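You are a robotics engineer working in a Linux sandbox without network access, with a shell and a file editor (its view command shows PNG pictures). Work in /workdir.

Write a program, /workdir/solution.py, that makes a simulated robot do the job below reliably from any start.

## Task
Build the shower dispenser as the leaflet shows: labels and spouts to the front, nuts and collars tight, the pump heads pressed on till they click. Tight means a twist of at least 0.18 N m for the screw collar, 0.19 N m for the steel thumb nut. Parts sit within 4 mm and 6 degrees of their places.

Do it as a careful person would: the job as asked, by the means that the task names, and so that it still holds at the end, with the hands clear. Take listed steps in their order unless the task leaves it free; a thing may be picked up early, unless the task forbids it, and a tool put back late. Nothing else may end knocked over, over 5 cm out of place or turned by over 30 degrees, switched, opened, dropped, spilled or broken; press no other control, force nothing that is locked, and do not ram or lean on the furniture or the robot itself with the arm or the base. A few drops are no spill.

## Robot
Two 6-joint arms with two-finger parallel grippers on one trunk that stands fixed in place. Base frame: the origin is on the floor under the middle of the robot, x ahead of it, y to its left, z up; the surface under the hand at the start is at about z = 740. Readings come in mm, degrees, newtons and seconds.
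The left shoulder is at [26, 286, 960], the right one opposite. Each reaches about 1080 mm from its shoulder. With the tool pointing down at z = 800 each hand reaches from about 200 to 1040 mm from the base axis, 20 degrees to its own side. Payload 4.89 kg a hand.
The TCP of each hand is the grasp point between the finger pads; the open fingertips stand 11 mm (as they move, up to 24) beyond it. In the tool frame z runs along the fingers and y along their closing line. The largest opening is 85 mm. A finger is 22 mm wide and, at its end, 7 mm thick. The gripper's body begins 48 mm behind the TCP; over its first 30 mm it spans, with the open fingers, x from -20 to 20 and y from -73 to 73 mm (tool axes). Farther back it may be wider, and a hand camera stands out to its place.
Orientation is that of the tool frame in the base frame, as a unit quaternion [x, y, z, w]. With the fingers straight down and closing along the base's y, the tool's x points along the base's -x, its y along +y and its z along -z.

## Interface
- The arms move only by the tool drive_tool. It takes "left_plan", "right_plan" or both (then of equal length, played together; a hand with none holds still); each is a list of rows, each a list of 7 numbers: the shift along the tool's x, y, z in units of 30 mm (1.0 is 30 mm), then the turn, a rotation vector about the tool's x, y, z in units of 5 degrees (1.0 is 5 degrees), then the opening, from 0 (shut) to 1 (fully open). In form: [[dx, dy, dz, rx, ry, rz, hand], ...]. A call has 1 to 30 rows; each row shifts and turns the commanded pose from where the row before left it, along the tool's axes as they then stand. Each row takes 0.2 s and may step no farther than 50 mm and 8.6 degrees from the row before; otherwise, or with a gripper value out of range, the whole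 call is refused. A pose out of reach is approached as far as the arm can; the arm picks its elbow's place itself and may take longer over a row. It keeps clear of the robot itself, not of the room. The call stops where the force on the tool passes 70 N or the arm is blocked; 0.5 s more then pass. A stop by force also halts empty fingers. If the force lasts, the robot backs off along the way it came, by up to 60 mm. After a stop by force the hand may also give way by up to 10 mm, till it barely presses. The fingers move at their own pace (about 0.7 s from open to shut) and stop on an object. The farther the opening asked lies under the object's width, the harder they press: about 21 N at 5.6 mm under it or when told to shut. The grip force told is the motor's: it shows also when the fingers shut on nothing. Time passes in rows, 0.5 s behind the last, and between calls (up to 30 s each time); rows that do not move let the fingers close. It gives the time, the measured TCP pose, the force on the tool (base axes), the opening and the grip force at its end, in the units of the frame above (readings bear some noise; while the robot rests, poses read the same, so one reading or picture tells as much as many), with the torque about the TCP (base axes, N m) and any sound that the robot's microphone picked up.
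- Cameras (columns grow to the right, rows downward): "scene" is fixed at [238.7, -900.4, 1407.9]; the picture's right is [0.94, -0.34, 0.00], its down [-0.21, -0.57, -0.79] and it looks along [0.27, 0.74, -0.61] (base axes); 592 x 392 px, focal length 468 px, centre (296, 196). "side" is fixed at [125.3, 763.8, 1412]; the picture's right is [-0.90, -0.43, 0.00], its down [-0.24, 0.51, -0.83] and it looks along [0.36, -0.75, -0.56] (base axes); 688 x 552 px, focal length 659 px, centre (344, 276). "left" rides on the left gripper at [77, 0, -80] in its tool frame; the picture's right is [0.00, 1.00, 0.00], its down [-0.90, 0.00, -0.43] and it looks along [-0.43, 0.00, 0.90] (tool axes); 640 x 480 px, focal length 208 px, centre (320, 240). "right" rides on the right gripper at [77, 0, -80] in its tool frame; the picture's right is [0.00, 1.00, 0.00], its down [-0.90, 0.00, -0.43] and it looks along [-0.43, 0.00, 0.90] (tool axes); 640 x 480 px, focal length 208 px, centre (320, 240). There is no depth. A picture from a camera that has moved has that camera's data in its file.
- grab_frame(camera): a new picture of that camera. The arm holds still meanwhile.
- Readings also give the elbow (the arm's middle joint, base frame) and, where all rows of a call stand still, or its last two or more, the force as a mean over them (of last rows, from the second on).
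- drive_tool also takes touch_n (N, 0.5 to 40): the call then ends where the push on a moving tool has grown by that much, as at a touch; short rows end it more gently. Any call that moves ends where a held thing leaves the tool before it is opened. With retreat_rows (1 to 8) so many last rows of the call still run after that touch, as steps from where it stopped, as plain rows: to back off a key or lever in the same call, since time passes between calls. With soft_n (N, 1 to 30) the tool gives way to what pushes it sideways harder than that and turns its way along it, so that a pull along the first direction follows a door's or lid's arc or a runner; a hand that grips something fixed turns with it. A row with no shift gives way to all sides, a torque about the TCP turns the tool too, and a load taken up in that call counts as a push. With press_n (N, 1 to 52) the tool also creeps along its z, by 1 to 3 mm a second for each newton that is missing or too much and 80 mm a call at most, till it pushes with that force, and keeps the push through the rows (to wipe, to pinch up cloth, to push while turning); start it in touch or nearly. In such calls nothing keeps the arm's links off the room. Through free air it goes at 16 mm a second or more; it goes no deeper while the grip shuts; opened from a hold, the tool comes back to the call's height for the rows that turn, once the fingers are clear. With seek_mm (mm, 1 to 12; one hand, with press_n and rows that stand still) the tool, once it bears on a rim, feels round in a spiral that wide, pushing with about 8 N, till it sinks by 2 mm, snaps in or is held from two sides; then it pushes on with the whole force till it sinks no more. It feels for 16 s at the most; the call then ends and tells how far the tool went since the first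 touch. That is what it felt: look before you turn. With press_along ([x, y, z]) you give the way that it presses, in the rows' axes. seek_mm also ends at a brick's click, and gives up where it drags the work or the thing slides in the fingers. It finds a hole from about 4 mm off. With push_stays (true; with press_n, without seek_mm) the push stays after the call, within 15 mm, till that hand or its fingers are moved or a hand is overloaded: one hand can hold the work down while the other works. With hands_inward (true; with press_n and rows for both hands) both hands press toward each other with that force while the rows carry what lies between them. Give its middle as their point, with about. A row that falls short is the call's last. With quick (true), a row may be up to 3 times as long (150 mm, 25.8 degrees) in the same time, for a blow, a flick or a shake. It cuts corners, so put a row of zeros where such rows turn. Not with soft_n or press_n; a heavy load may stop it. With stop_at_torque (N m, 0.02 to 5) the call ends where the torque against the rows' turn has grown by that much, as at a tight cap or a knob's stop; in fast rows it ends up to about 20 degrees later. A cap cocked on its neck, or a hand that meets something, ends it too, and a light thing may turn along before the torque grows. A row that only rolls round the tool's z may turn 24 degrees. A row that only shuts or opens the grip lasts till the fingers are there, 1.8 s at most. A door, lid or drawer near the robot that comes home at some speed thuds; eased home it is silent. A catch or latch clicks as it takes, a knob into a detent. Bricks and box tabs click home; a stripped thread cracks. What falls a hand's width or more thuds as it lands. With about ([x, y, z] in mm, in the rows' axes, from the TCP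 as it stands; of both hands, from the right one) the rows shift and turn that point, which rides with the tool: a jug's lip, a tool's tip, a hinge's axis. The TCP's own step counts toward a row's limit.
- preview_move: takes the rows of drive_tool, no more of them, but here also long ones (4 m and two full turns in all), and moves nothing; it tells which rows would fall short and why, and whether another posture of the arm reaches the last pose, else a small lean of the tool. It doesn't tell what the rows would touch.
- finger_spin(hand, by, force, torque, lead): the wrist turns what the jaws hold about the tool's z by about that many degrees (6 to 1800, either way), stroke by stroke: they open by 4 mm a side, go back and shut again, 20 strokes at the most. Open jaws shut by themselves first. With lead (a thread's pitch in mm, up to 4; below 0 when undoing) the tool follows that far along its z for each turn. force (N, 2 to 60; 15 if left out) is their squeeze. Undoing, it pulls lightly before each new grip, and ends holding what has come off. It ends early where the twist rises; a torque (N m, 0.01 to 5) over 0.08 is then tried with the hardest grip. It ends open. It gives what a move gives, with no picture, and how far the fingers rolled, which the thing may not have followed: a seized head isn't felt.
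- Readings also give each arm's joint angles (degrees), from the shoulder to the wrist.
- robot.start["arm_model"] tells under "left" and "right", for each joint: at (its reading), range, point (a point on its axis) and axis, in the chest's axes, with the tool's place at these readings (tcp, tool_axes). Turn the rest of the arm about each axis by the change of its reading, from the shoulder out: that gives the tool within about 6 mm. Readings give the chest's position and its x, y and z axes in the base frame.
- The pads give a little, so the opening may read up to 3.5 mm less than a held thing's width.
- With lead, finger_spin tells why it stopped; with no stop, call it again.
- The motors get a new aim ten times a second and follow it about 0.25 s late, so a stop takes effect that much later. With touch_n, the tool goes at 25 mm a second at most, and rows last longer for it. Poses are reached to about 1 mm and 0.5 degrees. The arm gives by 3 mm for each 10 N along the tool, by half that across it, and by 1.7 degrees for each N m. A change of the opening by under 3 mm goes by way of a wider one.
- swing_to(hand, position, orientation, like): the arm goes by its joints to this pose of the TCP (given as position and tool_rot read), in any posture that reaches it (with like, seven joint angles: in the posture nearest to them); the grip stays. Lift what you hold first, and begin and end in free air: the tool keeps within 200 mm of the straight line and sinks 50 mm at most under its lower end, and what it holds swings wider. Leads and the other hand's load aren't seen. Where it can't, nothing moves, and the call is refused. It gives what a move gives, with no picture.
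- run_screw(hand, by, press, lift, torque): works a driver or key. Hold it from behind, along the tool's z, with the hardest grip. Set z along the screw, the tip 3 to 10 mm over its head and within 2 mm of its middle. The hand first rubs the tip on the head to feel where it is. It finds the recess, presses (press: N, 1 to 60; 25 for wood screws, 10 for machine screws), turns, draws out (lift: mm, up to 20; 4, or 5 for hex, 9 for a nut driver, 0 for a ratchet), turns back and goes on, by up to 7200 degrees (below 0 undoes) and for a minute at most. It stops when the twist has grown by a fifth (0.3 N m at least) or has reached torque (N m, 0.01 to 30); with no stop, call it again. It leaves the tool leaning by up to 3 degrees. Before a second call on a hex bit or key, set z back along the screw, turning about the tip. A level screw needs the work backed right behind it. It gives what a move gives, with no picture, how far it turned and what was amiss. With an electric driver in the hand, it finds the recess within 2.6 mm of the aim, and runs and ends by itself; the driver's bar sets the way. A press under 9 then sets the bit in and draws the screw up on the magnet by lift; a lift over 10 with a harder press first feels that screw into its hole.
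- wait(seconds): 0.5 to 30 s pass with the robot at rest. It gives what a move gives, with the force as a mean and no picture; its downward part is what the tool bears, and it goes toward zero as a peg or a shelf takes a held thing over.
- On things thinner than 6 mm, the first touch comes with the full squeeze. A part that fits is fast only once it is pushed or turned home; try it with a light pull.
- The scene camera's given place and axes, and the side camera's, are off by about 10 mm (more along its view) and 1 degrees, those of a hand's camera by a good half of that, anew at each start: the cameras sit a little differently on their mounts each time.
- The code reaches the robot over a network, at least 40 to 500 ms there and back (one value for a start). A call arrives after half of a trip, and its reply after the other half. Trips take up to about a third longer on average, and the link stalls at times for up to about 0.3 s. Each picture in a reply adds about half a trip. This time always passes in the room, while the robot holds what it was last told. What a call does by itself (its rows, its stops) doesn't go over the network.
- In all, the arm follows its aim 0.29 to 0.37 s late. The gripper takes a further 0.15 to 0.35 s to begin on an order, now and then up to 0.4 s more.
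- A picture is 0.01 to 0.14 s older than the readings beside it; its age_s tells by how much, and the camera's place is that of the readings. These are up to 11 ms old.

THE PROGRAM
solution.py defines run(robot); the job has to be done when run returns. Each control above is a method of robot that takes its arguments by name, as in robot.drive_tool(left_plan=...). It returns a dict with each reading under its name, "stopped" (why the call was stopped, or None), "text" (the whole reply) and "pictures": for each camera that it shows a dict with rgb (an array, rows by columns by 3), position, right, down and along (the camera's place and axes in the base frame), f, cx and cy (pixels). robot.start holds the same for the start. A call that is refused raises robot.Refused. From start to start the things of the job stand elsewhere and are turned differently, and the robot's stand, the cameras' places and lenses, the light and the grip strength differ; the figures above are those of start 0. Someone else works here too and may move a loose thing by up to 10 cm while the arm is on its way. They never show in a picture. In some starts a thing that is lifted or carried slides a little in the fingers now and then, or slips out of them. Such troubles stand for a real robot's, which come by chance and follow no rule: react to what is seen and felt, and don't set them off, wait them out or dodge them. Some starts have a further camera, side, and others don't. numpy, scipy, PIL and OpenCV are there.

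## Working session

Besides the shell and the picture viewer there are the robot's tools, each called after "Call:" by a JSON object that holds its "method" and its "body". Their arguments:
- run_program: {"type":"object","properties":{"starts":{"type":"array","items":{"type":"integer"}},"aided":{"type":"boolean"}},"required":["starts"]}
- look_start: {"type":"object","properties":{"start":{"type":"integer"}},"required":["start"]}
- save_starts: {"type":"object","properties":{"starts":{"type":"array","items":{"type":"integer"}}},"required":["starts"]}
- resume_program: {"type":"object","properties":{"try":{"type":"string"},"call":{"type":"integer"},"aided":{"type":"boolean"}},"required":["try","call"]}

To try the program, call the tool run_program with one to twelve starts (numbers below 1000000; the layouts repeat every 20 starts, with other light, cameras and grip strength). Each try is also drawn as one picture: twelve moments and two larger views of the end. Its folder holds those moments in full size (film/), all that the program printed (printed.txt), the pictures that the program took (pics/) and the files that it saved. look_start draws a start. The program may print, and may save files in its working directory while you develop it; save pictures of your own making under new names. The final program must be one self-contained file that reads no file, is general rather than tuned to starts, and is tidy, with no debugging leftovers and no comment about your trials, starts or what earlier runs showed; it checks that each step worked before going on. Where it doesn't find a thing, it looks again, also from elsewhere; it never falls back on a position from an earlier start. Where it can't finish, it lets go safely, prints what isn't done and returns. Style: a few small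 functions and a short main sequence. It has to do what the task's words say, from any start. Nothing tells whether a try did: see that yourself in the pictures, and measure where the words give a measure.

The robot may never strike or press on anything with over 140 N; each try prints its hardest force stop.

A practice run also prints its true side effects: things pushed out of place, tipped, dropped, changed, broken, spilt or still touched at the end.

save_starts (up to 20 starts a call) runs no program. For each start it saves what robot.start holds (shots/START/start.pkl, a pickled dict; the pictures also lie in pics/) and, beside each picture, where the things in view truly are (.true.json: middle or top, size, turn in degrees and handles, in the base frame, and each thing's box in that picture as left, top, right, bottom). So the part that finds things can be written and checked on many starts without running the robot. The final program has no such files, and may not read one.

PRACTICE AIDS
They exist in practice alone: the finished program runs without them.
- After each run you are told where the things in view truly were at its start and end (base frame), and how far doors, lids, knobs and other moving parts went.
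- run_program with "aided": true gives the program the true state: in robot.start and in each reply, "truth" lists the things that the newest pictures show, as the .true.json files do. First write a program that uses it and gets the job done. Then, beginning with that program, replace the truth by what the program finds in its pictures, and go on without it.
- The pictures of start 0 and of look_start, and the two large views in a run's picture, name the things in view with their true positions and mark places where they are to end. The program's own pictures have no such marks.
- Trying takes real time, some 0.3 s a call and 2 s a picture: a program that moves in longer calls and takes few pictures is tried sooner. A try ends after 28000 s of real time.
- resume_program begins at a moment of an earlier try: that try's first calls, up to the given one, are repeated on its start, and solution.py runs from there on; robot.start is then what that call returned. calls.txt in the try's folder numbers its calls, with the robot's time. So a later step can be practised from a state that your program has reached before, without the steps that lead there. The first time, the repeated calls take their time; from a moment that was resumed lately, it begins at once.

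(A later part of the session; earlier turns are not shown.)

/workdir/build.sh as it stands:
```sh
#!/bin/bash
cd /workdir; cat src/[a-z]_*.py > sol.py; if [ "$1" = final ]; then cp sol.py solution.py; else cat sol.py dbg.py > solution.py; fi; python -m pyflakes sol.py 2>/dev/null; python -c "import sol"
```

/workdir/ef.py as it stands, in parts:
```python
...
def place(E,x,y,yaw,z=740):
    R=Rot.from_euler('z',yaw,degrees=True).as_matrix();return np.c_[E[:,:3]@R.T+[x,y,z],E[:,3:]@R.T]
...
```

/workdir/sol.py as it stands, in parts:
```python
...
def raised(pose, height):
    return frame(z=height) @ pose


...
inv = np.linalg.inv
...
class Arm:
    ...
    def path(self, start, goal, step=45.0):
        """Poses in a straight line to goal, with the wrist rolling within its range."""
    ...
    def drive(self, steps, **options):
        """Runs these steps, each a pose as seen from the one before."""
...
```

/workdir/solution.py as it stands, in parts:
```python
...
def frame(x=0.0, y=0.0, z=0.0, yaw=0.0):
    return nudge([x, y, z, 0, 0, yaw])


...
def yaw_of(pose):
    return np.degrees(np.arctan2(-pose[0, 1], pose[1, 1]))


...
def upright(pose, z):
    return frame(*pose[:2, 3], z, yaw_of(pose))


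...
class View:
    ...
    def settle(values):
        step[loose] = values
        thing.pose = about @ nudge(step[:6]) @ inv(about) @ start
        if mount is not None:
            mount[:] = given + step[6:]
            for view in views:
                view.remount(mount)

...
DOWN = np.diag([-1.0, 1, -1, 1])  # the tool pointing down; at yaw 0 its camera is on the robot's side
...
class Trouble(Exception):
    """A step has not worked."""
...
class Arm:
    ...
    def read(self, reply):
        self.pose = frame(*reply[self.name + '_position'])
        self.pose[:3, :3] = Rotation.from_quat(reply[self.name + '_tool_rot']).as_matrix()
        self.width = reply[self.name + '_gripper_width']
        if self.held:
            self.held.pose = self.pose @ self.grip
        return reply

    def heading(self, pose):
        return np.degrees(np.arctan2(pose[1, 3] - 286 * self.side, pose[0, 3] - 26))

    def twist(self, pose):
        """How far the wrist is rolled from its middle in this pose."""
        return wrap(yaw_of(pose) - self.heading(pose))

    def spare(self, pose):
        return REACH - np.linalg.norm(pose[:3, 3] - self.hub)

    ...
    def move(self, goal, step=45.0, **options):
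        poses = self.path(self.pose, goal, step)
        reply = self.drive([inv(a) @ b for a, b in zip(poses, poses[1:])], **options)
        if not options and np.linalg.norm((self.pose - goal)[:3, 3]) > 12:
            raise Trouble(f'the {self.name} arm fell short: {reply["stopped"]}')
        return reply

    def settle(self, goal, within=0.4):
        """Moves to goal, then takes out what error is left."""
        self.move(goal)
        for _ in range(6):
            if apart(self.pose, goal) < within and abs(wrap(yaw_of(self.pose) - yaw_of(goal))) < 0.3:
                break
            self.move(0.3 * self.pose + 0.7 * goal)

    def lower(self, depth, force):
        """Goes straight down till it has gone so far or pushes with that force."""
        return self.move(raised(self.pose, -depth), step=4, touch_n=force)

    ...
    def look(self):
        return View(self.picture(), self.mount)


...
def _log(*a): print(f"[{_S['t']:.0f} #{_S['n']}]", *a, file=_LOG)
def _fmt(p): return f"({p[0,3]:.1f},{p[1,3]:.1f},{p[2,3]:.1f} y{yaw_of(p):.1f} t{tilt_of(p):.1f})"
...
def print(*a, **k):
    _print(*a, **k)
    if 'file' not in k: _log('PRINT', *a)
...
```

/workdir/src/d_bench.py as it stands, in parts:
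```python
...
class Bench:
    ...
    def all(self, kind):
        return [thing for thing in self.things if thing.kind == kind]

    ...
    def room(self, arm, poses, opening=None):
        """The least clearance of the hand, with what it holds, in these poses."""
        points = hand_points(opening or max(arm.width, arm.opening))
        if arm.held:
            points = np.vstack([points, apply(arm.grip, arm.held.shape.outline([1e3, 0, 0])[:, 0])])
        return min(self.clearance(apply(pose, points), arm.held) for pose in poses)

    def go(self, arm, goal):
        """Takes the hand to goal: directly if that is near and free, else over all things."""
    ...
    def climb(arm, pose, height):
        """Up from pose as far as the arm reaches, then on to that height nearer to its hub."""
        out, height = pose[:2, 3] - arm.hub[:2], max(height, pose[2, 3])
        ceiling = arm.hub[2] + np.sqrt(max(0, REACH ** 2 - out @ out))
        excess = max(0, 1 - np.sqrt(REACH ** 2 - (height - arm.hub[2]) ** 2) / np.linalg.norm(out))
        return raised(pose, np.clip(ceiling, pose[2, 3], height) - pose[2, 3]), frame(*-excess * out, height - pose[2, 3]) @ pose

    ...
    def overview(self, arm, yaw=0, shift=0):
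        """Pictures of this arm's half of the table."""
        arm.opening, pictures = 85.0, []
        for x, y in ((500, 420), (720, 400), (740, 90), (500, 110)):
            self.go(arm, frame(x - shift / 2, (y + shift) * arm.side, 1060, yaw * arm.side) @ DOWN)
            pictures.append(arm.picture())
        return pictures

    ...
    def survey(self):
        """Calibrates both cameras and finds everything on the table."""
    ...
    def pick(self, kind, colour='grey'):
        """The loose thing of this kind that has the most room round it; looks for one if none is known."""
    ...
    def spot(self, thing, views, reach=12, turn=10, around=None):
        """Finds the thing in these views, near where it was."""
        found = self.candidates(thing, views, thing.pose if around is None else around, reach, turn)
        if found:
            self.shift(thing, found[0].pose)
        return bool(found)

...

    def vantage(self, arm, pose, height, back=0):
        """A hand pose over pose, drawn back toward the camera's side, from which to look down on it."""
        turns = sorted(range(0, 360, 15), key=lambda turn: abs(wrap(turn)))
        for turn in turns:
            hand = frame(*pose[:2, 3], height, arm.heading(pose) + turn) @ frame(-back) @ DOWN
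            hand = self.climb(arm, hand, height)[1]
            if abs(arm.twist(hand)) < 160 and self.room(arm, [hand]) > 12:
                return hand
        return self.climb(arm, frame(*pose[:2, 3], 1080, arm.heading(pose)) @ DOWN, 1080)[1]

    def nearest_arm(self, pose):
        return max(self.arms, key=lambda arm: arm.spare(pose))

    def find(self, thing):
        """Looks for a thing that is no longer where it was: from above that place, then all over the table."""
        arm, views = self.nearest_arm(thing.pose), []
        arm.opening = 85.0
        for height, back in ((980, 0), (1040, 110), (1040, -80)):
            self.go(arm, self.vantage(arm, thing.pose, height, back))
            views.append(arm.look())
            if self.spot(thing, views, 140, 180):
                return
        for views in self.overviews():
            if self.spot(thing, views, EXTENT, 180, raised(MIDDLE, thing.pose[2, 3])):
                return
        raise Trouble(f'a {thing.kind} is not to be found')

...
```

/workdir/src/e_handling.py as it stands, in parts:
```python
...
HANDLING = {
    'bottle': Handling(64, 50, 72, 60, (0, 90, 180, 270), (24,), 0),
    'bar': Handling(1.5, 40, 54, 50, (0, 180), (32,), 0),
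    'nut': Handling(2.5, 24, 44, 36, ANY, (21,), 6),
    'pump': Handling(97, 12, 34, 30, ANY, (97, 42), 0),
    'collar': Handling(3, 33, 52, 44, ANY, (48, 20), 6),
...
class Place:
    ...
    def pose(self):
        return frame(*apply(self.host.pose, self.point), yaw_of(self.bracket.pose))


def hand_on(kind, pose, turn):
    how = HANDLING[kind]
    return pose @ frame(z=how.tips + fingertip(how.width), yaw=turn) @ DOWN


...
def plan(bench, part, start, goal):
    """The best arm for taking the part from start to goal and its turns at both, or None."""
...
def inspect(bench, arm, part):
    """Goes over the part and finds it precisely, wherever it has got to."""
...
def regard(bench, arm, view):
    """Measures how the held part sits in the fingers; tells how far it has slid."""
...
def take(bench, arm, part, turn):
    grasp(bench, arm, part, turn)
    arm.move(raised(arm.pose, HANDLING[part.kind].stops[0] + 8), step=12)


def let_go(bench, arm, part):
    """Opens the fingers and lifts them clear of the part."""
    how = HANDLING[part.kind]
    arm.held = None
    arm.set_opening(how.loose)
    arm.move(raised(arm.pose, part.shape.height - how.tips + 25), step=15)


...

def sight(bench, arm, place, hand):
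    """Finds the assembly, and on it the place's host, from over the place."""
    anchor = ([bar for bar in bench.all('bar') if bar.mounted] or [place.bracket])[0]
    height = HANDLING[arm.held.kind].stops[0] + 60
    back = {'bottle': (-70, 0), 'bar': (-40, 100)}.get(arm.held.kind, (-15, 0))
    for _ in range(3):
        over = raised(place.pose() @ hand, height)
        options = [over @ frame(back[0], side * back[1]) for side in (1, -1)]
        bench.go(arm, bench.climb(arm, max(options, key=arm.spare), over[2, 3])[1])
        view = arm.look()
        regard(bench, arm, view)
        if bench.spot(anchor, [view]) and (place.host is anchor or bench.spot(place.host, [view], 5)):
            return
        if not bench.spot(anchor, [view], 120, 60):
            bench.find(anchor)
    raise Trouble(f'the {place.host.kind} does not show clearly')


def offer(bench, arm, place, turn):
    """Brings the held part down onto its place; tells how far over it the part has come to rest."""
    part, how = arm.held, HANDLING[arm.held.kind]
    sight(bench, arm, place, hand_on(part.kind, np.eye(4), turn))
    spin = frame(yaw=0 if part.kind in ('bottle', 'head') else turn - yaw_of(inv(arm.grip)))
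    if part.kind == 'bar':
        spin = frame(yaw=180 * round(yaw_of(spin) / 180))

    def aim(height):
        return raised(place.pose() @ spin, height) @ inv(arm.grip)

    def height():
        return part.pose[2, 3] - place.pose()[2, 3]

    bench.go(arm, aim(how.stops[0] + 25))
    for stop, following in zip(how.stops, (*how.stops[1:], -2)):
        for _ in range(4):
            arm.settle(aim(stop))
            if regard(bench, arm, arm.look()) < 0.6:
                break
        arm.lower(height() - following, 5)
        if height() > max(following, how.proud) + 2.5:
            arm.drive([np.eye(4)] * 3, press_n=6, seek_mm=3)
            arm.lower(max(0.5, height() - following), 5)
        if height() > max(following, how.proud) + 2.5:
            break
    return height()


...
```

```bash
cd /workdir; for s in 0 2 3; do echo "--- $s"; grep -v take_stock runs/019_start$s/log.txt | awk '{print} /PRINT/{exit}' | tail -n +3 | cut -c1-420 | tail -32; done; echo; tail -22 runs/019_start1/log.txt | head -9 | cut -c1-400
```

```text
--- 0
[78 #46] install ==== bottle orange (486.5,412.6,740.0 y-115.0 t0.0) -> (585.2,1.6,748.0 y-99.7 t0.0)
[115 #49] spot bottle r12 True sc 0.62 q 0.56 (486.6,412.4,740.0 y-118.3 t0.0) err[-0.4, 0.4, 0.2] Tyaw -27.0 Ttilt 0
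[115 #49] spot nut r12 True sc 0.46 q 0.88 (557.2,233.4,740.0 y-88.7 t0.0) err[0.2, -0.6, 0.0] Tyaw 7.0 Ttilt 0
[115 #49] spot head r12 True sc 0.56 q 0.89 (507.9,257.0,740.0 y-75.0 t0.0) err[-0.4, -0.0, 0.0] Tyaw -75.0 Ttilt 0
[117 #51] spot bottle r12 True sc 0.56 q 0.67 (486.9,412.0,740.0 y-117.8 t0.0) err[-0.1, 0.0, 0.2] Tyaw -27.0 Ttilt 0
[117 #51] print_on 0 0.0012151893697502107
[121 #53] spot bottle r12 True sc 0.36 q 0.71 (486.3,411.5,740.0 y-117.9 t0.0) err[-0.7, -0.5, 0.2] Tyaw -27.0 Ttilt 0
[121 #53] print_on 270 0.0016572488930405025
[127 #55] spot bottle r12 True sc 0.64 q 0.79 (486.7,412.5,740.0 y-115.8 t0.0) err[-0.3, 0.5, 0.2] Tyaw -27.0 Ttilt 0
[127 #55] print_on 90 0.16455886590238195
[127 #55] grasp left 0
[130 #57] spot bottle r12 True sc 0.58 q 0.71 (486.5,412.3,740.0 y-28.0 t0.0) err[-0.5, 0.3, 0.2] Tyaw -27.0 Ttilt 0
[135 #59]     l  {'touch_n': 8} [485.9, 411.8, 826.6] F [0.6, 0.0, -0.5] w 72.4 
[144 #68] regard bottle slid 1.4 sc 0.38 q 0.69 w 50.2 in hand [-0.3, 0.2, 0.9] lean x0.4 y-0.2 turn -0.8 (487.4,412.5,740.3 y-27.0 t0.5) err[0.1, 0.2, 0.5] Tyaw -27.0 Ttilt 0
[149 #71]     l  {} [547.0, 86.7, 981.4] F [-0.3, 1.0, 0.5] w 0.3 stopped in row 10 (left hand): the held thing left the tool; the commanded pose is now the measured one
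[149 #71] PRINT the bottle has left the fingers; trying again
--- 2
[131 #58] grasp left 0
[145 #65] spot bottle r12 True sc 0.62 q 0.78 (730.6,53.1,740.0 y32.2 t0.0) err[-0.4, 0.1, 0.2] Tyaw 32.0 Ttilt 0
[150 #68]     l  {'touch_n': 8} [730.1, 52.3, 825.4] F [0.3, -0.9, -1.0] w 72.4 
[154 #71] regard bottle slid 1.4 sc 0.4 q 0.73 w 50.0 in hand [-0.1, -0.4, 0.0] lean x0.6 y0.2 turn 0.6 (731.8,52.5,739.9 y31.4 t0.3) err[0.6, -0.3, 0.1] Tyaw 32.0 Ttilt 0
[162 #76] regard bottle slid 1.6 sc 0.25 q 0.64 w 50.0 in hand [-0.2, -0.3, -0.0] lean x0.4 y0.0 turn 2.8 (615.4,-55.0,830.9 y-104.5 t0.4) err[-0.5, -0.6, -0.9] Tyaw -102.0 Ttilt 0
[162 #76] spot bracket r12 True sc 0.14 q 0.56 (613.0,-61.7,740.0 y-101.8 t0.0) err[-1.0, -1.1, -0.2] Tyaw -102.0 Ttilt 0
[171 #85] regard bottle slid 1.0 sc 0.27 q 0.62 w 50.0 in hand [-0.1, -0.2, 0.0] lean x0.3 y-0.2 turn 2.0 (629.6,15.2,772.1 y-100.9 t0.3) err[-0.4, -0.1, -0.6] Tyaw -99.0 Ttilt 0
[172 #87] regard bottle slid 0.6 sc 0.27 q 0.58 w 50.0 in hand [-0.2, -0.2, -0.0] lean x0.6 y-0.2 turn 2.2 (629.0,13.5,771.9 y-102.0 t0.0) err[-0.2, -0.0, -0.9] Tyaw -100.0 Ttilt 0
[174 #88]     l  {'touch_n': 5} [629.8, 14.9, 847.7] F [-0.2, 1.1, -1.3] w 50.0 stopped in row 5 (left hand): TOUCH
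[177 #89]     l  {'press_n': 6, 'seek_mm': 3} [629.0, 15.0, 832.9] F [0.2, 0.0, 0.6] w 50.0 the left tool went since the first touch: [-0.4, 0.0, -14.7] | stopped in row 3 (left hand): it sank and bears again, or is held from two sides; the commanded pose is now the measured one
[178 #90]     l  {'touch_n': 5} [629.1, 15.0, 832.8] F [-0.8, 1.6, 5.5] w 50.0 
[178 #90] offer bottle rests 0.2 off 0.9
[182 #92] confirm 
[184 #94] spot bottle r6 True sc 0.62 q 0.78 (629.2,15.4,748.0 y-101.9 t0.0) err[0.2, 0.4, 0.2] Tyaw -101.0 Ttilt 0
[184 #94] install ==== bottle cream (687.1,273.2,740.0 y-100.0 t0.0) -> (613.0,-61.7,748.0 y-101.8 t0.0)
[188 #97] spot bottle r12 True sc 0.74 q 0.81 (687.4,273.4,740.0 y-99.3 t0.0) err[-0.6, -0.6, 0.2] Tyaw -11.0 Ttilt 0
[188 #97] spot bottle r12 True sc 0.47 q 0.47 (809.6,286.7,740.0 y-114.9 t0.0) err[0.6, -0.3, 0.2] Tyaw -121.0 Ttilt 0
[188 #97] spot nut r12 True sc 0.83 q 0.69 (580.4,227.6,740.0 y-88.5 t0.0) err[0.4, 0.6, 0.0] Tyaw -99.0 Ttilt 0
[188 #97] spot nut r12 True sc 0.45 q 0.93 (664.1,184.2,740.0 y-89.0 t0.0) err[0.1, 0.2, 0.0] Tyaw -114.0 Ttilt 0
[188 #97] spot head r12 True sc 0.62 q 0.8 (582.4,290.8,740.0 y48.3 t0.0) err[0.1, 0.0, 0.0] Tyaw 49.0 Ttilt 0
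[190 #99] spot bottle r12 True sc 0.64 q 0.65 (687.3,273.3,740.0 y-101.7 t0.0) err[-0.7, -0.7, 0.2] Tyaw -11.0 Ttilt 0
[190 #99] print_on 0 0.0007702602134912123
[194 #101] spot bottle r12 True sc 0.58 q 0.64 (686.8,273.3,740.0 y-100.4 t0.0) err[-1.2, -0.7, 0.2] Tyaw -11.0 Ttilt 0
[194 #101] print_on 270 0.0016190436620321263
[200 #103] spot bottle r12 True sc 0.6 q 0.74 (687.6,273.5,740.0 y-101.6 t0.0) err[-0.4, -0.5, 0.2] Tyaw -11.0 Ttilt 0
[200 #103] print_on 90 0.04171233616056484
[200 #103] grasp left 0
[203 #105] spot bottle r12 True sc 0.73 q 0.7 (687.1,273.5,740.0 y-10.5 t0.0) err[-0.9, -0.5, 0.2] Tyaw -11.0 Ttilt 0
[209 #108]     l  {'touch_n': 8} [687.2, 272.2, 827.3] F [0.8, 0.0, -1.0] w 72.6 
[212 #111] regard bottle slid 1.4 sc 0.39 q 0.63 w 49.9 in hand [0.7, -0.1, -1.3] lean x0.7 y-0.4 turn 0.1 (687.4,273.6,740.9 y-10.8 t0.5) err[-1.1, -0.3, 1.1] Tyaw -11.0 Ttilt 0
[217 #114]     l  {} [646.7, 87.7, 972.0] F [0.2, 1.3, -0.3] w 0.1 heard: thud | stopped in row 8 (left hand): the held thing left the tool; the commanded pose is now the measured one
[217 #114] PRINT the bottle has left the fingers; trying again
--- 3
[98 #47] install ==== bottle orange (786.1,254.0,740.0 y-110.5 t0.0) -> (608.9,33.4,748.0 y-83.0 t0.0)
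[135 #50] spot bottle r12 True sc 0.66 q 0.69 (785.9,252.9,740.0 y-107.4 t0.0) err[-0.1, -0.1, 0.2] Tyaw -111.0 Ttilt 0
[135 #50] spot bottle r12 True sc 0.7 q 0.63 (692.1,175.0,740.0 y-126.3 t0.0) err[-0.9, -0.0, 0.2] Tyaw -127.0 Ttilt 0
[135 #50] spot nut r12 True sc 0.79 q 0.98 (616.9,168.4,740.0 y-87.4 t0.0) err[-0.1, -0.6, 0.0] Tyaw -89.0 Ttilt 0
[135 #50] spot nut r12 True sc 0.75 q 0.79 (697.4,267.6,740.0 y-87.4 t0.0) err[0.4, -0.4, 0.0] Tyaw -4.0 Ttilt 0
[138 #52] spot bottle r12 True sc 0.56 q 0.64 (786.0,253.1,740.0 y-109.6 t0.0) err[0.0, 0.1, 0.2] Tyaw -111.0 Ttilt 0
[138 #52] print_on 0 0.1855060814316867
[138 #52] grasp left 0
[143 #54] spot bottle r12 True sc 0.48 q 0.76 (785.4,253.3,740.0 y-113.4 t0.0) err[-0.6, 0.3, 0.2] Tyaw -111.0 Ttilt 0
[150 #57]     l  {'touch_n': 8} [785.9, 252.9, 825.2] F [-0.4, -0.6, 0.1] w 72.6 
[154 #60] regard bottle slid 1.9 sc 0.15 q 0.64 w 51.0 in hand [1.2, 0.0, 1.0] lean x1.1 y-0.2 turn -1.1 (784.9,253.2,739.7 y-112.7 t1.0) err[0.2, 0.2, -0.0] Tyaw -111.0 Ttilt 0
[162 #65] regard bottle slid 1.0 sc 0.21 q 0.57 w 51.0 in hand [1.1, 0.0, 1.0] lean x0.9 y-0.4 turn -2.4 (616.5,-35.7,830.8 y-80.4 t1.1) err[-0.2, 0.2, -1.0] Tyaw -80.0 Ttilt 0
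[162 #65] spot bracket r12 False sc 0.16 q 0.39 (618.3,-44.0,740.0 y-83.0 t0.0) err[0.3, 0.2, -0.2] Tyaw -83.0 Ttilt 0
[162 #65] spot bracket r120 True sc 0.14 q 0.5 (617.8,-44.1,740.0 y-83.3 t0.0) err[-0.3, 0.1, -0.2] Tyaw -83.0 Ttilt 0
[166 #67] regard bottle slid 0.3 sc 0.22 q 0.62 w 51.0 in hand [1.0, 0.0, 1.2] lean x0.8 y-0.4 turn -2.5 (617.8,-36.0,829.9 y-80.7 t0.4) err[0.3, 0.5, -0.9] Tyaw -81.0 Ttilt 0
[166 #67] spot bracket r12 False sc 0.16 q 0.4 (617.8,-44.1,740.0 y-83.3 t0.0) err[-0.3, 0.1, -0.2] Tyaw -83.0 Ttilt 0
[166 #67] spot bracket r120 True sc 0.13 q 0.53 (611.7,8.6,740.0 y-83.0 t0.0) err[-6.3, 52.8, -0.2] Tyaw -83.0 Ttilt 0
[170 #69] regard bottle slid 1.7 sc 0.21 q 0.67 w 51.0 in hand [-0.1, 0.0, 0.6] lean x-0.1 y-0.4 turn -2.6 (611.6,17.4,830.9 y-80.5 t0.3) err[0.1, -0.8, -0.9] Tyaw -81.0 Ttilt 0
[170 #69] spot bracket r12 False sc 0.06 q None (611.7,8.6,740.0 y-83.0 t0.0) err[-6.3, 52.8, -0.2] Tyaw -83.0 Ttilt 0
[170 #69] spot bracket r120 False sc 0.1 q None (611.7,8.6,740.0 y-83.0 t0.0) err[-6.3, 52.8, -0.2] Tyaw -83.0 Ttilt 0
[170 #69] find bracket
[174 #70] PRINT the bottle has left the fingers; trying again

[136 #52] grasp left 180
[140 #54] spot bottle r12 True sc 0.6 q 0.77 (662.6,324.0,740.0 y-178.4 t0.0) err[-0.4, 0.0, 0.2] Tyaw -179.0 Ttilt 0
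[146 #56]     l  {'touch_n': 8} [662.8, 323.1, 824.4] F [0.0, -0.3, 0.0] w 72.4 
[150 #59] regard bottle slid 2.4 sc 0.24 q 0.75 w 50.2 in hand [-1.3, 0.4, 1.4] lean x0.1 y-0.8 turn 179.8 (663.8,325.2,739.0 y-178.2 t0.5) err[0.9, 0.7, -1.7] Tyaw -179.0 Ttilt 0
[159 #63] PRINT the left arm fell short: None; trying again
[159 #63] recover 
[159 #63] PRINT Not finished: recover while holding
[163 #65] Traceback (most recent call last):
  File "solution.py", line 1162, in run
```

```bash
cd /workdir; cat m1.py | head -40; grep -h "weigh" runs/00[7-9]*/printed.txt runs/01[0-5]*/printed.txt | cut -c1-170 | sort -u | head -12; sed -n 66,73p runs/019_start0/calls.txt | cut -c1-300; ls runs/019_start0 runs/019_start0/film
```

```text
from ef import *
import pickle
fs=sorted(glob.glob('runs/004_start0/pics/*left.png'))[1:]
cs=[load(f) for f in fs]
def nuts(P,eye,c):
    return np.vstack([circ(P['x%d'%i],P['y%d'%i],P['nz'],r) for i in(0,1) for r in(P['ro'],P['ri'])])
def bar(P,eye,c):
    e=local(eye,P['bx'],P['by'],P['ba']);L=P['L']/2;W=P['W']/2
    z=lambda v:(20-P['T'] if v else 20)
    E=[seg([-L,s*W,z(s*e[1]>W)],[L,s*W,z(s*e[1]>W)],30) for s in(-1,1)]+[seg([s*L,-W,z(s*e[0]>L)],[s*L,W,z(s*e[0]>L)],8) for s in(-1,1)]
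    E+=[circ(k*P['pitch'],0,20,P['R']) for k in(-1,0,1)]+[circ(k*P['ends'],0,20,P['r'],10) for k in(-1,1)]
    return place(np.vstack(E),P['bx'],P['by'],P['ba'])
P=dict(HE,x0=524,y0=130,x1=557,y1=234,nz=750,ro=12,ri=3,bx=464,by=-100,ba=-90,L=306,W=40,T=8,pitch=80,R=15,ends=138,r=4)
if __name__=='__main__':
    both=lambda P,e,c:np.vstack([nuts(P,e,c),bar(P,e,c)])
    P=fit(both,P,list(HE),cs,(12,10,8,6,4))
    P=fit(both,P,[k for k in P if k not in('L',)],cs,(5,4,3,2,2,1.5,1.5),out='v/a.png')
    pickle.dump(P,open('he0L.pkl','wb'))
[104] left weigh: p [ 559.7 -151.9  834.1] yaw -190.0 F [0.8 0.6 0.5] T [ 0.04  0.01 -0.02] w 49.8 gf 20.4  
[128] left weigh: p [ 464.6 -100.7  837.4] yaw -89.7 F [-0.4  0.3 -1.6] T [ 0.03  0.01 -0.01] w 39.9 gf 20.7  
[18] left weigh: p [486.6 411.2 974.8] yaw -27.0 F [-0.2  0.9 -0.7] T [-0.01  0.01  0.01] w 49.8 gf 20.5  
[30] left weigh: p [584.6   1.1 834.6] yaw -99.8 F [ 0.2 -0.8  5.1] T [-0.04  0.08 -0.01] w 49.8 gf 21.0  
[49] left weigh: p [715.3 252.2 977.5] yaw -54.1 F [ 0.   0.7 -0.7] T [-0.02  0.    0.01] w 49.9 gf 20.4  
[68] left weigh: p [570.9 -75.2 833.2] yaw 80.0 F [ 0.5 -0.1  0.9] T [0.05 0.05 0.  ] w 49.9 gf 20.2  
[92] left weigh: p [834.8  80.9 977.6] yaw -82.1 F [ 0.7 -0.2 -0.1] T [-0.01  0.   -0.01] w 49.8 gf 21.1  
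66 141.6 s drive_tool
67 143.8 s drive_tool
68 143.8 s grab_frame
69 145.5 s drive_tool
70 147.0 s drive_tool
71 149.4 s drive_tool
72 152.4 s drive_tool
73 153.3 s drive_tool
runs/019_start0:
calls.txt
film
film.png
log.txt
pics
printed.txt
snaps.pkl
solution.py

runs/019_start0/film:
00_0s.png
01_28s.png
02_60s.png
03_121s.png
04_153s.png
05_195s.png
06_261s.png
07_326s.png
08_405s.png
09_499s.png
10_622s.png
11_766s.png
```

```bash
cd /workdir; sed -n '/^def run/,$p' runs/007_start0/solution.py | cut -c1-220 | head -30; head -c 1500 runs/007_start0/printed.txt
```

```text
def run(robot):
    L=Arm(robot,'left');A=Arm(robot,'right')
    A.go([450,-480,1050])
    for (x,y,a),k,turn,tilt in [((487,412,-27),-1,0,0),((715,253,126),0,180,0),((837,77,8),1,-90,0)]:
        yaw=wrap(a+turn);z=825
        L.go([x,y,1040],yaw,g=70/85);L.snap()
        L.go([x,y,900],yaw,tol=.7);L.snap()
        L.dz(z-L.p[2],step=10,touch_n=8);L.rep('down');L.snap();L.grip(0);L.snap();L.dz(150);L.weigh();L.snap();L.tell('bottle')
        y2=BA+turn
        L.go([L.p[0],L.p[1],1020]);L.go([*at(78*k,0,0)[:2],1020],y2);L.snap()
        L.go(at(78*k,0,85+26+8),y2,tol=.5);L.rep('over');L.snap()
        L.dz(-30,step=3,touch_n=8);L.rep('in');L.weigh();L.snap()
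        L.grip(60);L.dz(110);L.snap();L.tell('bottle','bracket');L.dz(80)
    L.go([464,-100,950],-90,g=62/85);L.snap()
    L.go([464,-100,820],-90,tol=.5);L.snap()
    L.go([464,-100,753.5+tip(40)],-90,step=10,touch_n=8);L.rep('down');L.grip(0);L.snap();L.dz(60,step=15);L.weigh();L.snap();L.tell('bar')
    L.dz(100);L.go(at(0,0,120.5+8+tip(40)),BA,tol=.5);L.snap();L.tell('bar')
[12] left down: p [487.5 412.2 826.5] yaw -27.0 F [ 0.   0.  -0.2] T [-0.01 -0.01  0.01] w 70.4 gf 0.1  
[14] left grip: p [487.6 412.3 826.7] yaw -27.0 F [ 0.   0.1 -0.4] T [0.   0.02 0.  ] w 49.8 gf 20.4  
[18] left weigh: p [486.6 411.2 974.8] yaw -27.0 F [-0.2  0.9 -0.7] T [-0.01  0.01  0.01] w 49.8 gf 20.5  
    truth {'name': 'orange shampoo bottle', 'centre': [486.0, 411.0, 945.0], 'yaw': -27.0, 'tilt': 0, 'foot_top_z': [888.0, 1001.0]}
    truth {'name': 'cream conditioner bottle', 'centre': [715.0, 253.0, 796.0], 'yaw': 126.0, 'tilt': 0, 'foot_top_z': [740.0, 853.0]}
    truth {'name': 'green body wash bottle', 'centre': [837.0, 77.0, 796.0], 'yaw': 8.0, 'tilt': 0, 'foot_top_z': [740.0, 853.0]}
[25] left over: p [585.5   1.9 859. ] yaw -99.8 F [ 0.   0.  -0.2] T [ 0.01 -0.02 -0.01] w 49.8 gf 20.5  
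[28] left in: p [584.5   1.  834.6] yaw -99.8 F [-1.  -0.1  5. ] T [-0.02  0.08  0.02] w 49.8 gf 20.4  
[30] left weigh: p [584.6   1.1 834.6] yaw -99.8 F [ 0.2 -0.8  5.1] T [-0.04  0.08 -0.01] w 49.8 gf 21.0  
[32] left grip: p [584.5   1.1 834.6] yaw -99.8 F [0.3 0.2 0.3] T [ 0.    0.01 -0.03] w 60.3 gf 0.1  
    truth {'name': 'dispenser bracket', 'centre': [574.0, -76.0, 799.0], 'yaw': -100.0, 'tilt': 0, 'foot_top_z': [740.0, 857.0]}
    truth {'name': 'orange shampoo bottle', 'centre': [585.0, 2.0, 804.0], 'yaw': -100.0, 'tilt': 0, 'foot_top_z': [748.0, 861.0]}
    truth {'name': 'cream conditioner bottle', 'centre': [715.0, 253.0, 796.0], 'yaw': 126.0, 'tilt': 0, 'fo
```

View /workdir/runs/019_start0/film/04_153s.png

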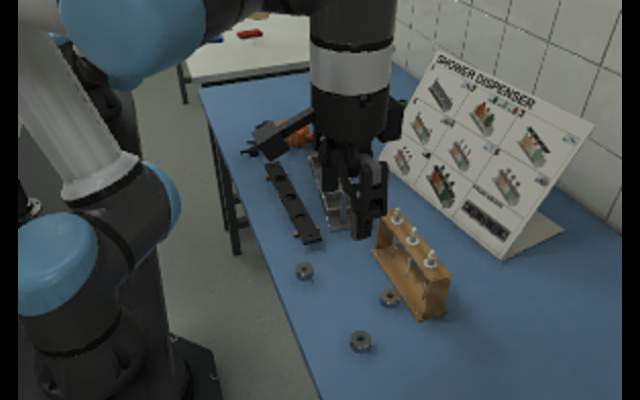

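```bash
cd /workdir; sed -n 58,66p runs/019_start1/calls.txt; cp solution.py /tmp/keep.py; cat sol.py > solution.py; cat >> solution.py <<'E'
def run(robot):
    print(robot.start['text'][:900])
    a=Arm(robot,'left');a.opening=0
    g=raised(a.pose,-50);P=a.path(a.pose,g)
    r=a.drive([inv(x)@y for x,y in zip(P,P[1:])]);print(r['text'][:500])
E
```

```text
58 149.7 s drive_tool
59 150.0 s grab_frame
60 151.9 s drive_tool
61 153.6 s drive_tool
62 157.5 s drive_tool
63 159.0 s drive_tool
64 160.2 s drive_tool
65 162.6 s drive_tool
```

Call:
{"method": "resume_program", "body": {"try": "019_start1", "call": 63}}

```text
start 1: the program ran to its end; ended at 157 s after 1 calls; force stops 1, the hardest at 70 N; side effects: sd orange is still touched; picture: runs/020_start1/film.png
truly, at the start (base frame, mm): dispenser bracket middle [623.0, 47.0, 799.0], turned 104.0 degrees; orange shampoo bottle middle [663.0, 324.0, 796.0], turned -179.0 degrees; pump middle [649.0, -190.0, 809.0], turned -90.0 degrees; cream conditioner bottle middle [818.0, 514.0, 796.0], turned 170.0 degrees; pump middle [649.0, -250.0, 809.0], turned -90.0 degrees; green body wash bottle middle [705.0, 479.0, 796.0], turned 58.0 degrees; pump middle [649.0, -310.0, 809.0], turned -90.0 degrees; lock bar middle [514.0, 50.0, 756.0], turned -90.0 degrees; screw collar middle [459.0, -118.0, 749.0], turned -81.0 degrees; pump head middle [577.0, 330.0, 750.0], turned -129.0 degrees; screw collar middle [523.0, -254.0, 749.0], turned -96.0 degrees; pump head middle [511.0, 274.0, 750.0], turned -88.0 degrees; screw collar middle [507.0, -324.0, 749.0], turned -118.0 degrees; pump head middle [558.0, 494.0, 750.0], turned -100.0 degrees; steel thumb nut middle [584.0, 258.0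, 747.0], turned -72.0 degrees; steel thumb nut middle [565.0, 419.0, 747.0], turned -113.0 degrees
truly, at the end (base frame, mm): dispenser bracket middle [623.0, 47.0, 799.0], turned 104.0 degrees; orange shampoo bottle middle [662.0, -103.0, 912.0], turned 104.0 degrees; pump middle [649.0, -190.0, 809.0], turned -90.0 degrees; cream conditioner bottle middle [818.0, 514.0, 796.0], turned 170.0 degrees; pump middle [649.0, -250.0, 809.0], turned -90.0 degrees; green body wash bottle middle [705.0, 479.0, 796.0], turned 58.0 degrees; pump middle [649.0, -310.0, 809.0], turned -90.0 degrees; lock bar middle [514.0, 50.0, 756.0], turned -90.0 degrees; screw collar middle [459.0, -118.0, 749.0], turned -81.0 degrees; pump head middle [577.0, 330.0, 750.0], turned -129.0 degrees; screw collar middle [523.0, -254.0, 749.0], turned -96.0 degrees; pump head middle [511.0, 274.0, 750.0], turned -88.0 degrees; screw collar middle [507.0, -324.0, 749.0], turned -118.0 degrees; pump head middle [558.0, 494.0, 750.0], turned -100.0 degrees; steel thumb nut middle [584.0, 258.0, 747.0], turned -72.0 degrees; steel thumb nut middle [565.0, 419.0, 747.0], turned -113.0 degrees
time: 155.2
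left_position: [660.0, -99.4, 933.2]
left_tool_rot: [0.616, 0.788, 0.004, 0.011]
left_ft_force: [1.6, -5.7, 30.5]
left_torque: [-0.06, -0.1, 0.01]
left_gripper_width: 50.0
left_grasp_force: 35.9
left_joint angles: [31.2, 44.3, 0.0, 59.4, 104.9, 90.2, -44.9]
left_elbow: [309.8, 260.6, 1261.9]
right_position: [398.7, -539.7, 1080.4]
right_tool_rot: [-0.001, 1.0, -0.001, 0.001]
right_ft_force: [0.9, 0.1, -0.2]
right_torque: [0.0, -0.04, 0.0]
right_gripper_width: 85.1
right_grasp_force: 0.0
right_joint angles: [-41.2, -21.6, 0.0, 116.5, 94.9, 90.0, -41.4]
right_elbow: [-51.7, -311.8, 1354.4]
left joints allow a turn about the tool's z of: [130.0, -220.0]
chest position: [-0.6, -0.0, 960.0]
chest axes: [[1.0, 0.0, 0.0008], [0.0, 1.0, 0.0001], [-0.0008, -0.0001, 1.0]]
time: 156.4
left_position: [660.5, -99.2, 921.0]
left_tool_rot: [0.616, 0.788, 0.008, 0.009]
left_ft_force: [-1.7, -1.1, 5.0]
left_torque: [0.01, 0.12, 0.0]
left_gripper_width: 50.0
left_grasp_force: 34.8
left_joint angles: [31.4, 44.8, 0.0, 60.0, 106.0, 90.8, -44.7]
left_elbow: [313.3, 257.1, 1263.8]
right_position: [399.5, -539.6, 1080.0]
right_tool_rot: [-0.001, 1.0, -0.001, 0.001]
right_ft_force: [0.8, -0.2, 0.2]
right_torque: [-0.02, 0.0, 0.0]
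right_gripper_width: 85.1
right_grasp_force: 0.
```

```bash
cd /workdir; python - <<'E'
s=open('src/d_bench.py').read()
s=s.replace("""        arm, views = self.nearest_arm(thing.pose), []
        arm.opening = 85.0
""","""        arm, views = self.nearest_arm(thing.pose), []
""")
s=s.replace("""        arm.opening, pictures = 85.0, []
""","""        pictures = []
""")
a=s.index("    def vantage(");b=s.index("    def nearest_arm(")
s=s[:a]+'''    def vantage(self, arm, pose, height, back=0, yaws=range(0, 360, 15)):
        """A free hand pose, at this height or over it and drawn back by so much, from which to look down on pose."""
        for z in np.arange(height, 1100, 20):
            hands = [frame(*pose[:2, 3], z, yaw) @ frame(back) @ DOWN for yaw in yaws]
            for hand in sorted(hands, key=lambda hand: abs(arm.twist(hand)) - 3 * min(0, arm.spare(hand))):
                hand = self.climb(arm, hand, z)[1]
                if abs(arm.twist(hand)) < 160 and self.room(arm, [hand]) > 15:
                    return hand
        return self.climb(arm, frame(*pose[:2, 3], 1130, arm.heading(pose)) @ DOWN, 1130)[1]

'''+s[b:]
s=s.replace("((980, 0), (1040, 110), (1040, -80))","((980, 0), (1040, -110), (1040, 80))")
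open('src/d_bench.py','w').write(s)
s=open('src/e_handling.py').read()
a=s.index("def sight(");b=s.index("def offer(")
s=s[:a]+'''def locate_assembly(bench, arm):
    """Finds the bracket with all that is on it, looking square across it."""
    anchor = ([bar for bar in bench.all('bar') if bar.mounted] or bench.all('bracket'))[0]
    for back in (80, 30, 110):
        bench.go(arm, bench.vantage(arm, anchor.pose, 950, back, yaw_of(anchor.pose) + np.array([90, -90])))
        view = arm.look()
        if bench.spot(anchor, [view]):
            return
        if not bench.spot(anchor, [view], 120, 60):
            bench.find(anchor)
    raise Trouble('the bracket does not show clearly')


def sight(bench, arm, place, turn):
    """Takes the held part over its place and finds the place's host from there."""
    part = arm.held
    for attempt in range(3):
        if attempt or place.host is place.bracket:
            locate_assembly(bench, arm)
        hand = raised(hand_on(part.kind, place.pose(), turn), HANDLING[part.kind].stops[0] + 25)
        if place.host is not place.bracket:
            hand = bench.vantage(arm, hand, hand[2, 3] + 30, 15 + 20 * attempt, [yaw_of(hand)])
        bench.go(arm, hand)
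        view = arm.look()
        regard(bench, arm, view)
        if place.host is place.bracket or bench.spot(place.host, [view], 6):
            return
    raise Trouble(f'the {place.host.kind} does not show clearly')


'''+s[b:]
s=s.replace("    sight(bench, arm, place, hand_on(part.kind, np.eye(4), turn))\n","    sight(bench, arm, place, turn)\n")
s=s.replace("    bench.go(arm, aim(how.stops[0] + 25))\n","    arm.move(aim(part.pose[2, 3] - place.pose()[2, 3]))\n")
open('src/e_handling.py','w').write(s)
E
cat > x1.py <<'E'

def build(bench):
    bench.survey()
    bracket = bench.pick('bracket')
    for kind in ('bar', 'nut', 'pump', 'collar', 'head', 'bottle'):
        for part in bench.all(kind):
            try:
                _log('=====', kind, _fmt(part.pose))
                route = plan(bench, part, part.pose, part.pose)
                if not route: _log('no route'); continue
                arm = route[0]; arm.opening = HANDLING[kind].wide + 10
                inspect(bench, arm, part)
                arm, turn, _ = plan(bench, part, part.pose, part.pose)
                home = part.pose; t0 = _S['t']
                take(bench, arm, part, turn); _log('lifted')
                regard(bench, arm, arm.look())
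                bench.go(arm, bench.vantage(arm, bracket.pose, 950, 80, yaw_of(bracket.pose) + np.array([90, -90]))); _log('carried')
                view = arm.look(); regard(bench, arm, view); bench.spot(bracket, [view])
                arm.read(bench.robot.wait(seconds=4)); regard(bench, arm, arm.look())
                bench.go(arm, raised(hand_on(kind, home, turn), HANDLING[kind].stops[0] + 20)); _log('back')
                regard(bench, arm, arm.look())
                spin = frame(yaw=0 if kind in ('bottle', 'bar', 'head') else turn - yaw_of(inv(arm.grip)))
                arm.settle(raised(home @ spin, 100 if kind == 'pump' else 15) @ inv(arm.grip), 0.6)
                arm.lower(part.pose[2, 3] - home[2, 3] + 3, 4); _log('down', part.pose[2, 3] - home[2, 3])
                let_go(bench, arm, part); part.pose = upright(part.pose, home[2, 3])
            except Trouble as e:
                print(kind, e, _S['t'])
                for arm in bench.arms:
                    if arm.held:
                        where = arm.pose; arm.held = None; arm.opening = 85.0; bench.things.remove(part)
                        for yaw in (0, 90, -90):
                            bench.go(arm, bench.vantage(arm, where, 1000, 0, [yaw])); arm.look()
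                            _log('DROPPED', [t for t in _S['truth'] if t['tilt'] > 3])
                    arm.move(bench.climb(arm, arm.pose, 1000)[0])
E
./build.sh; cat x1.py >> solution.py
```

```text
(no output)
```

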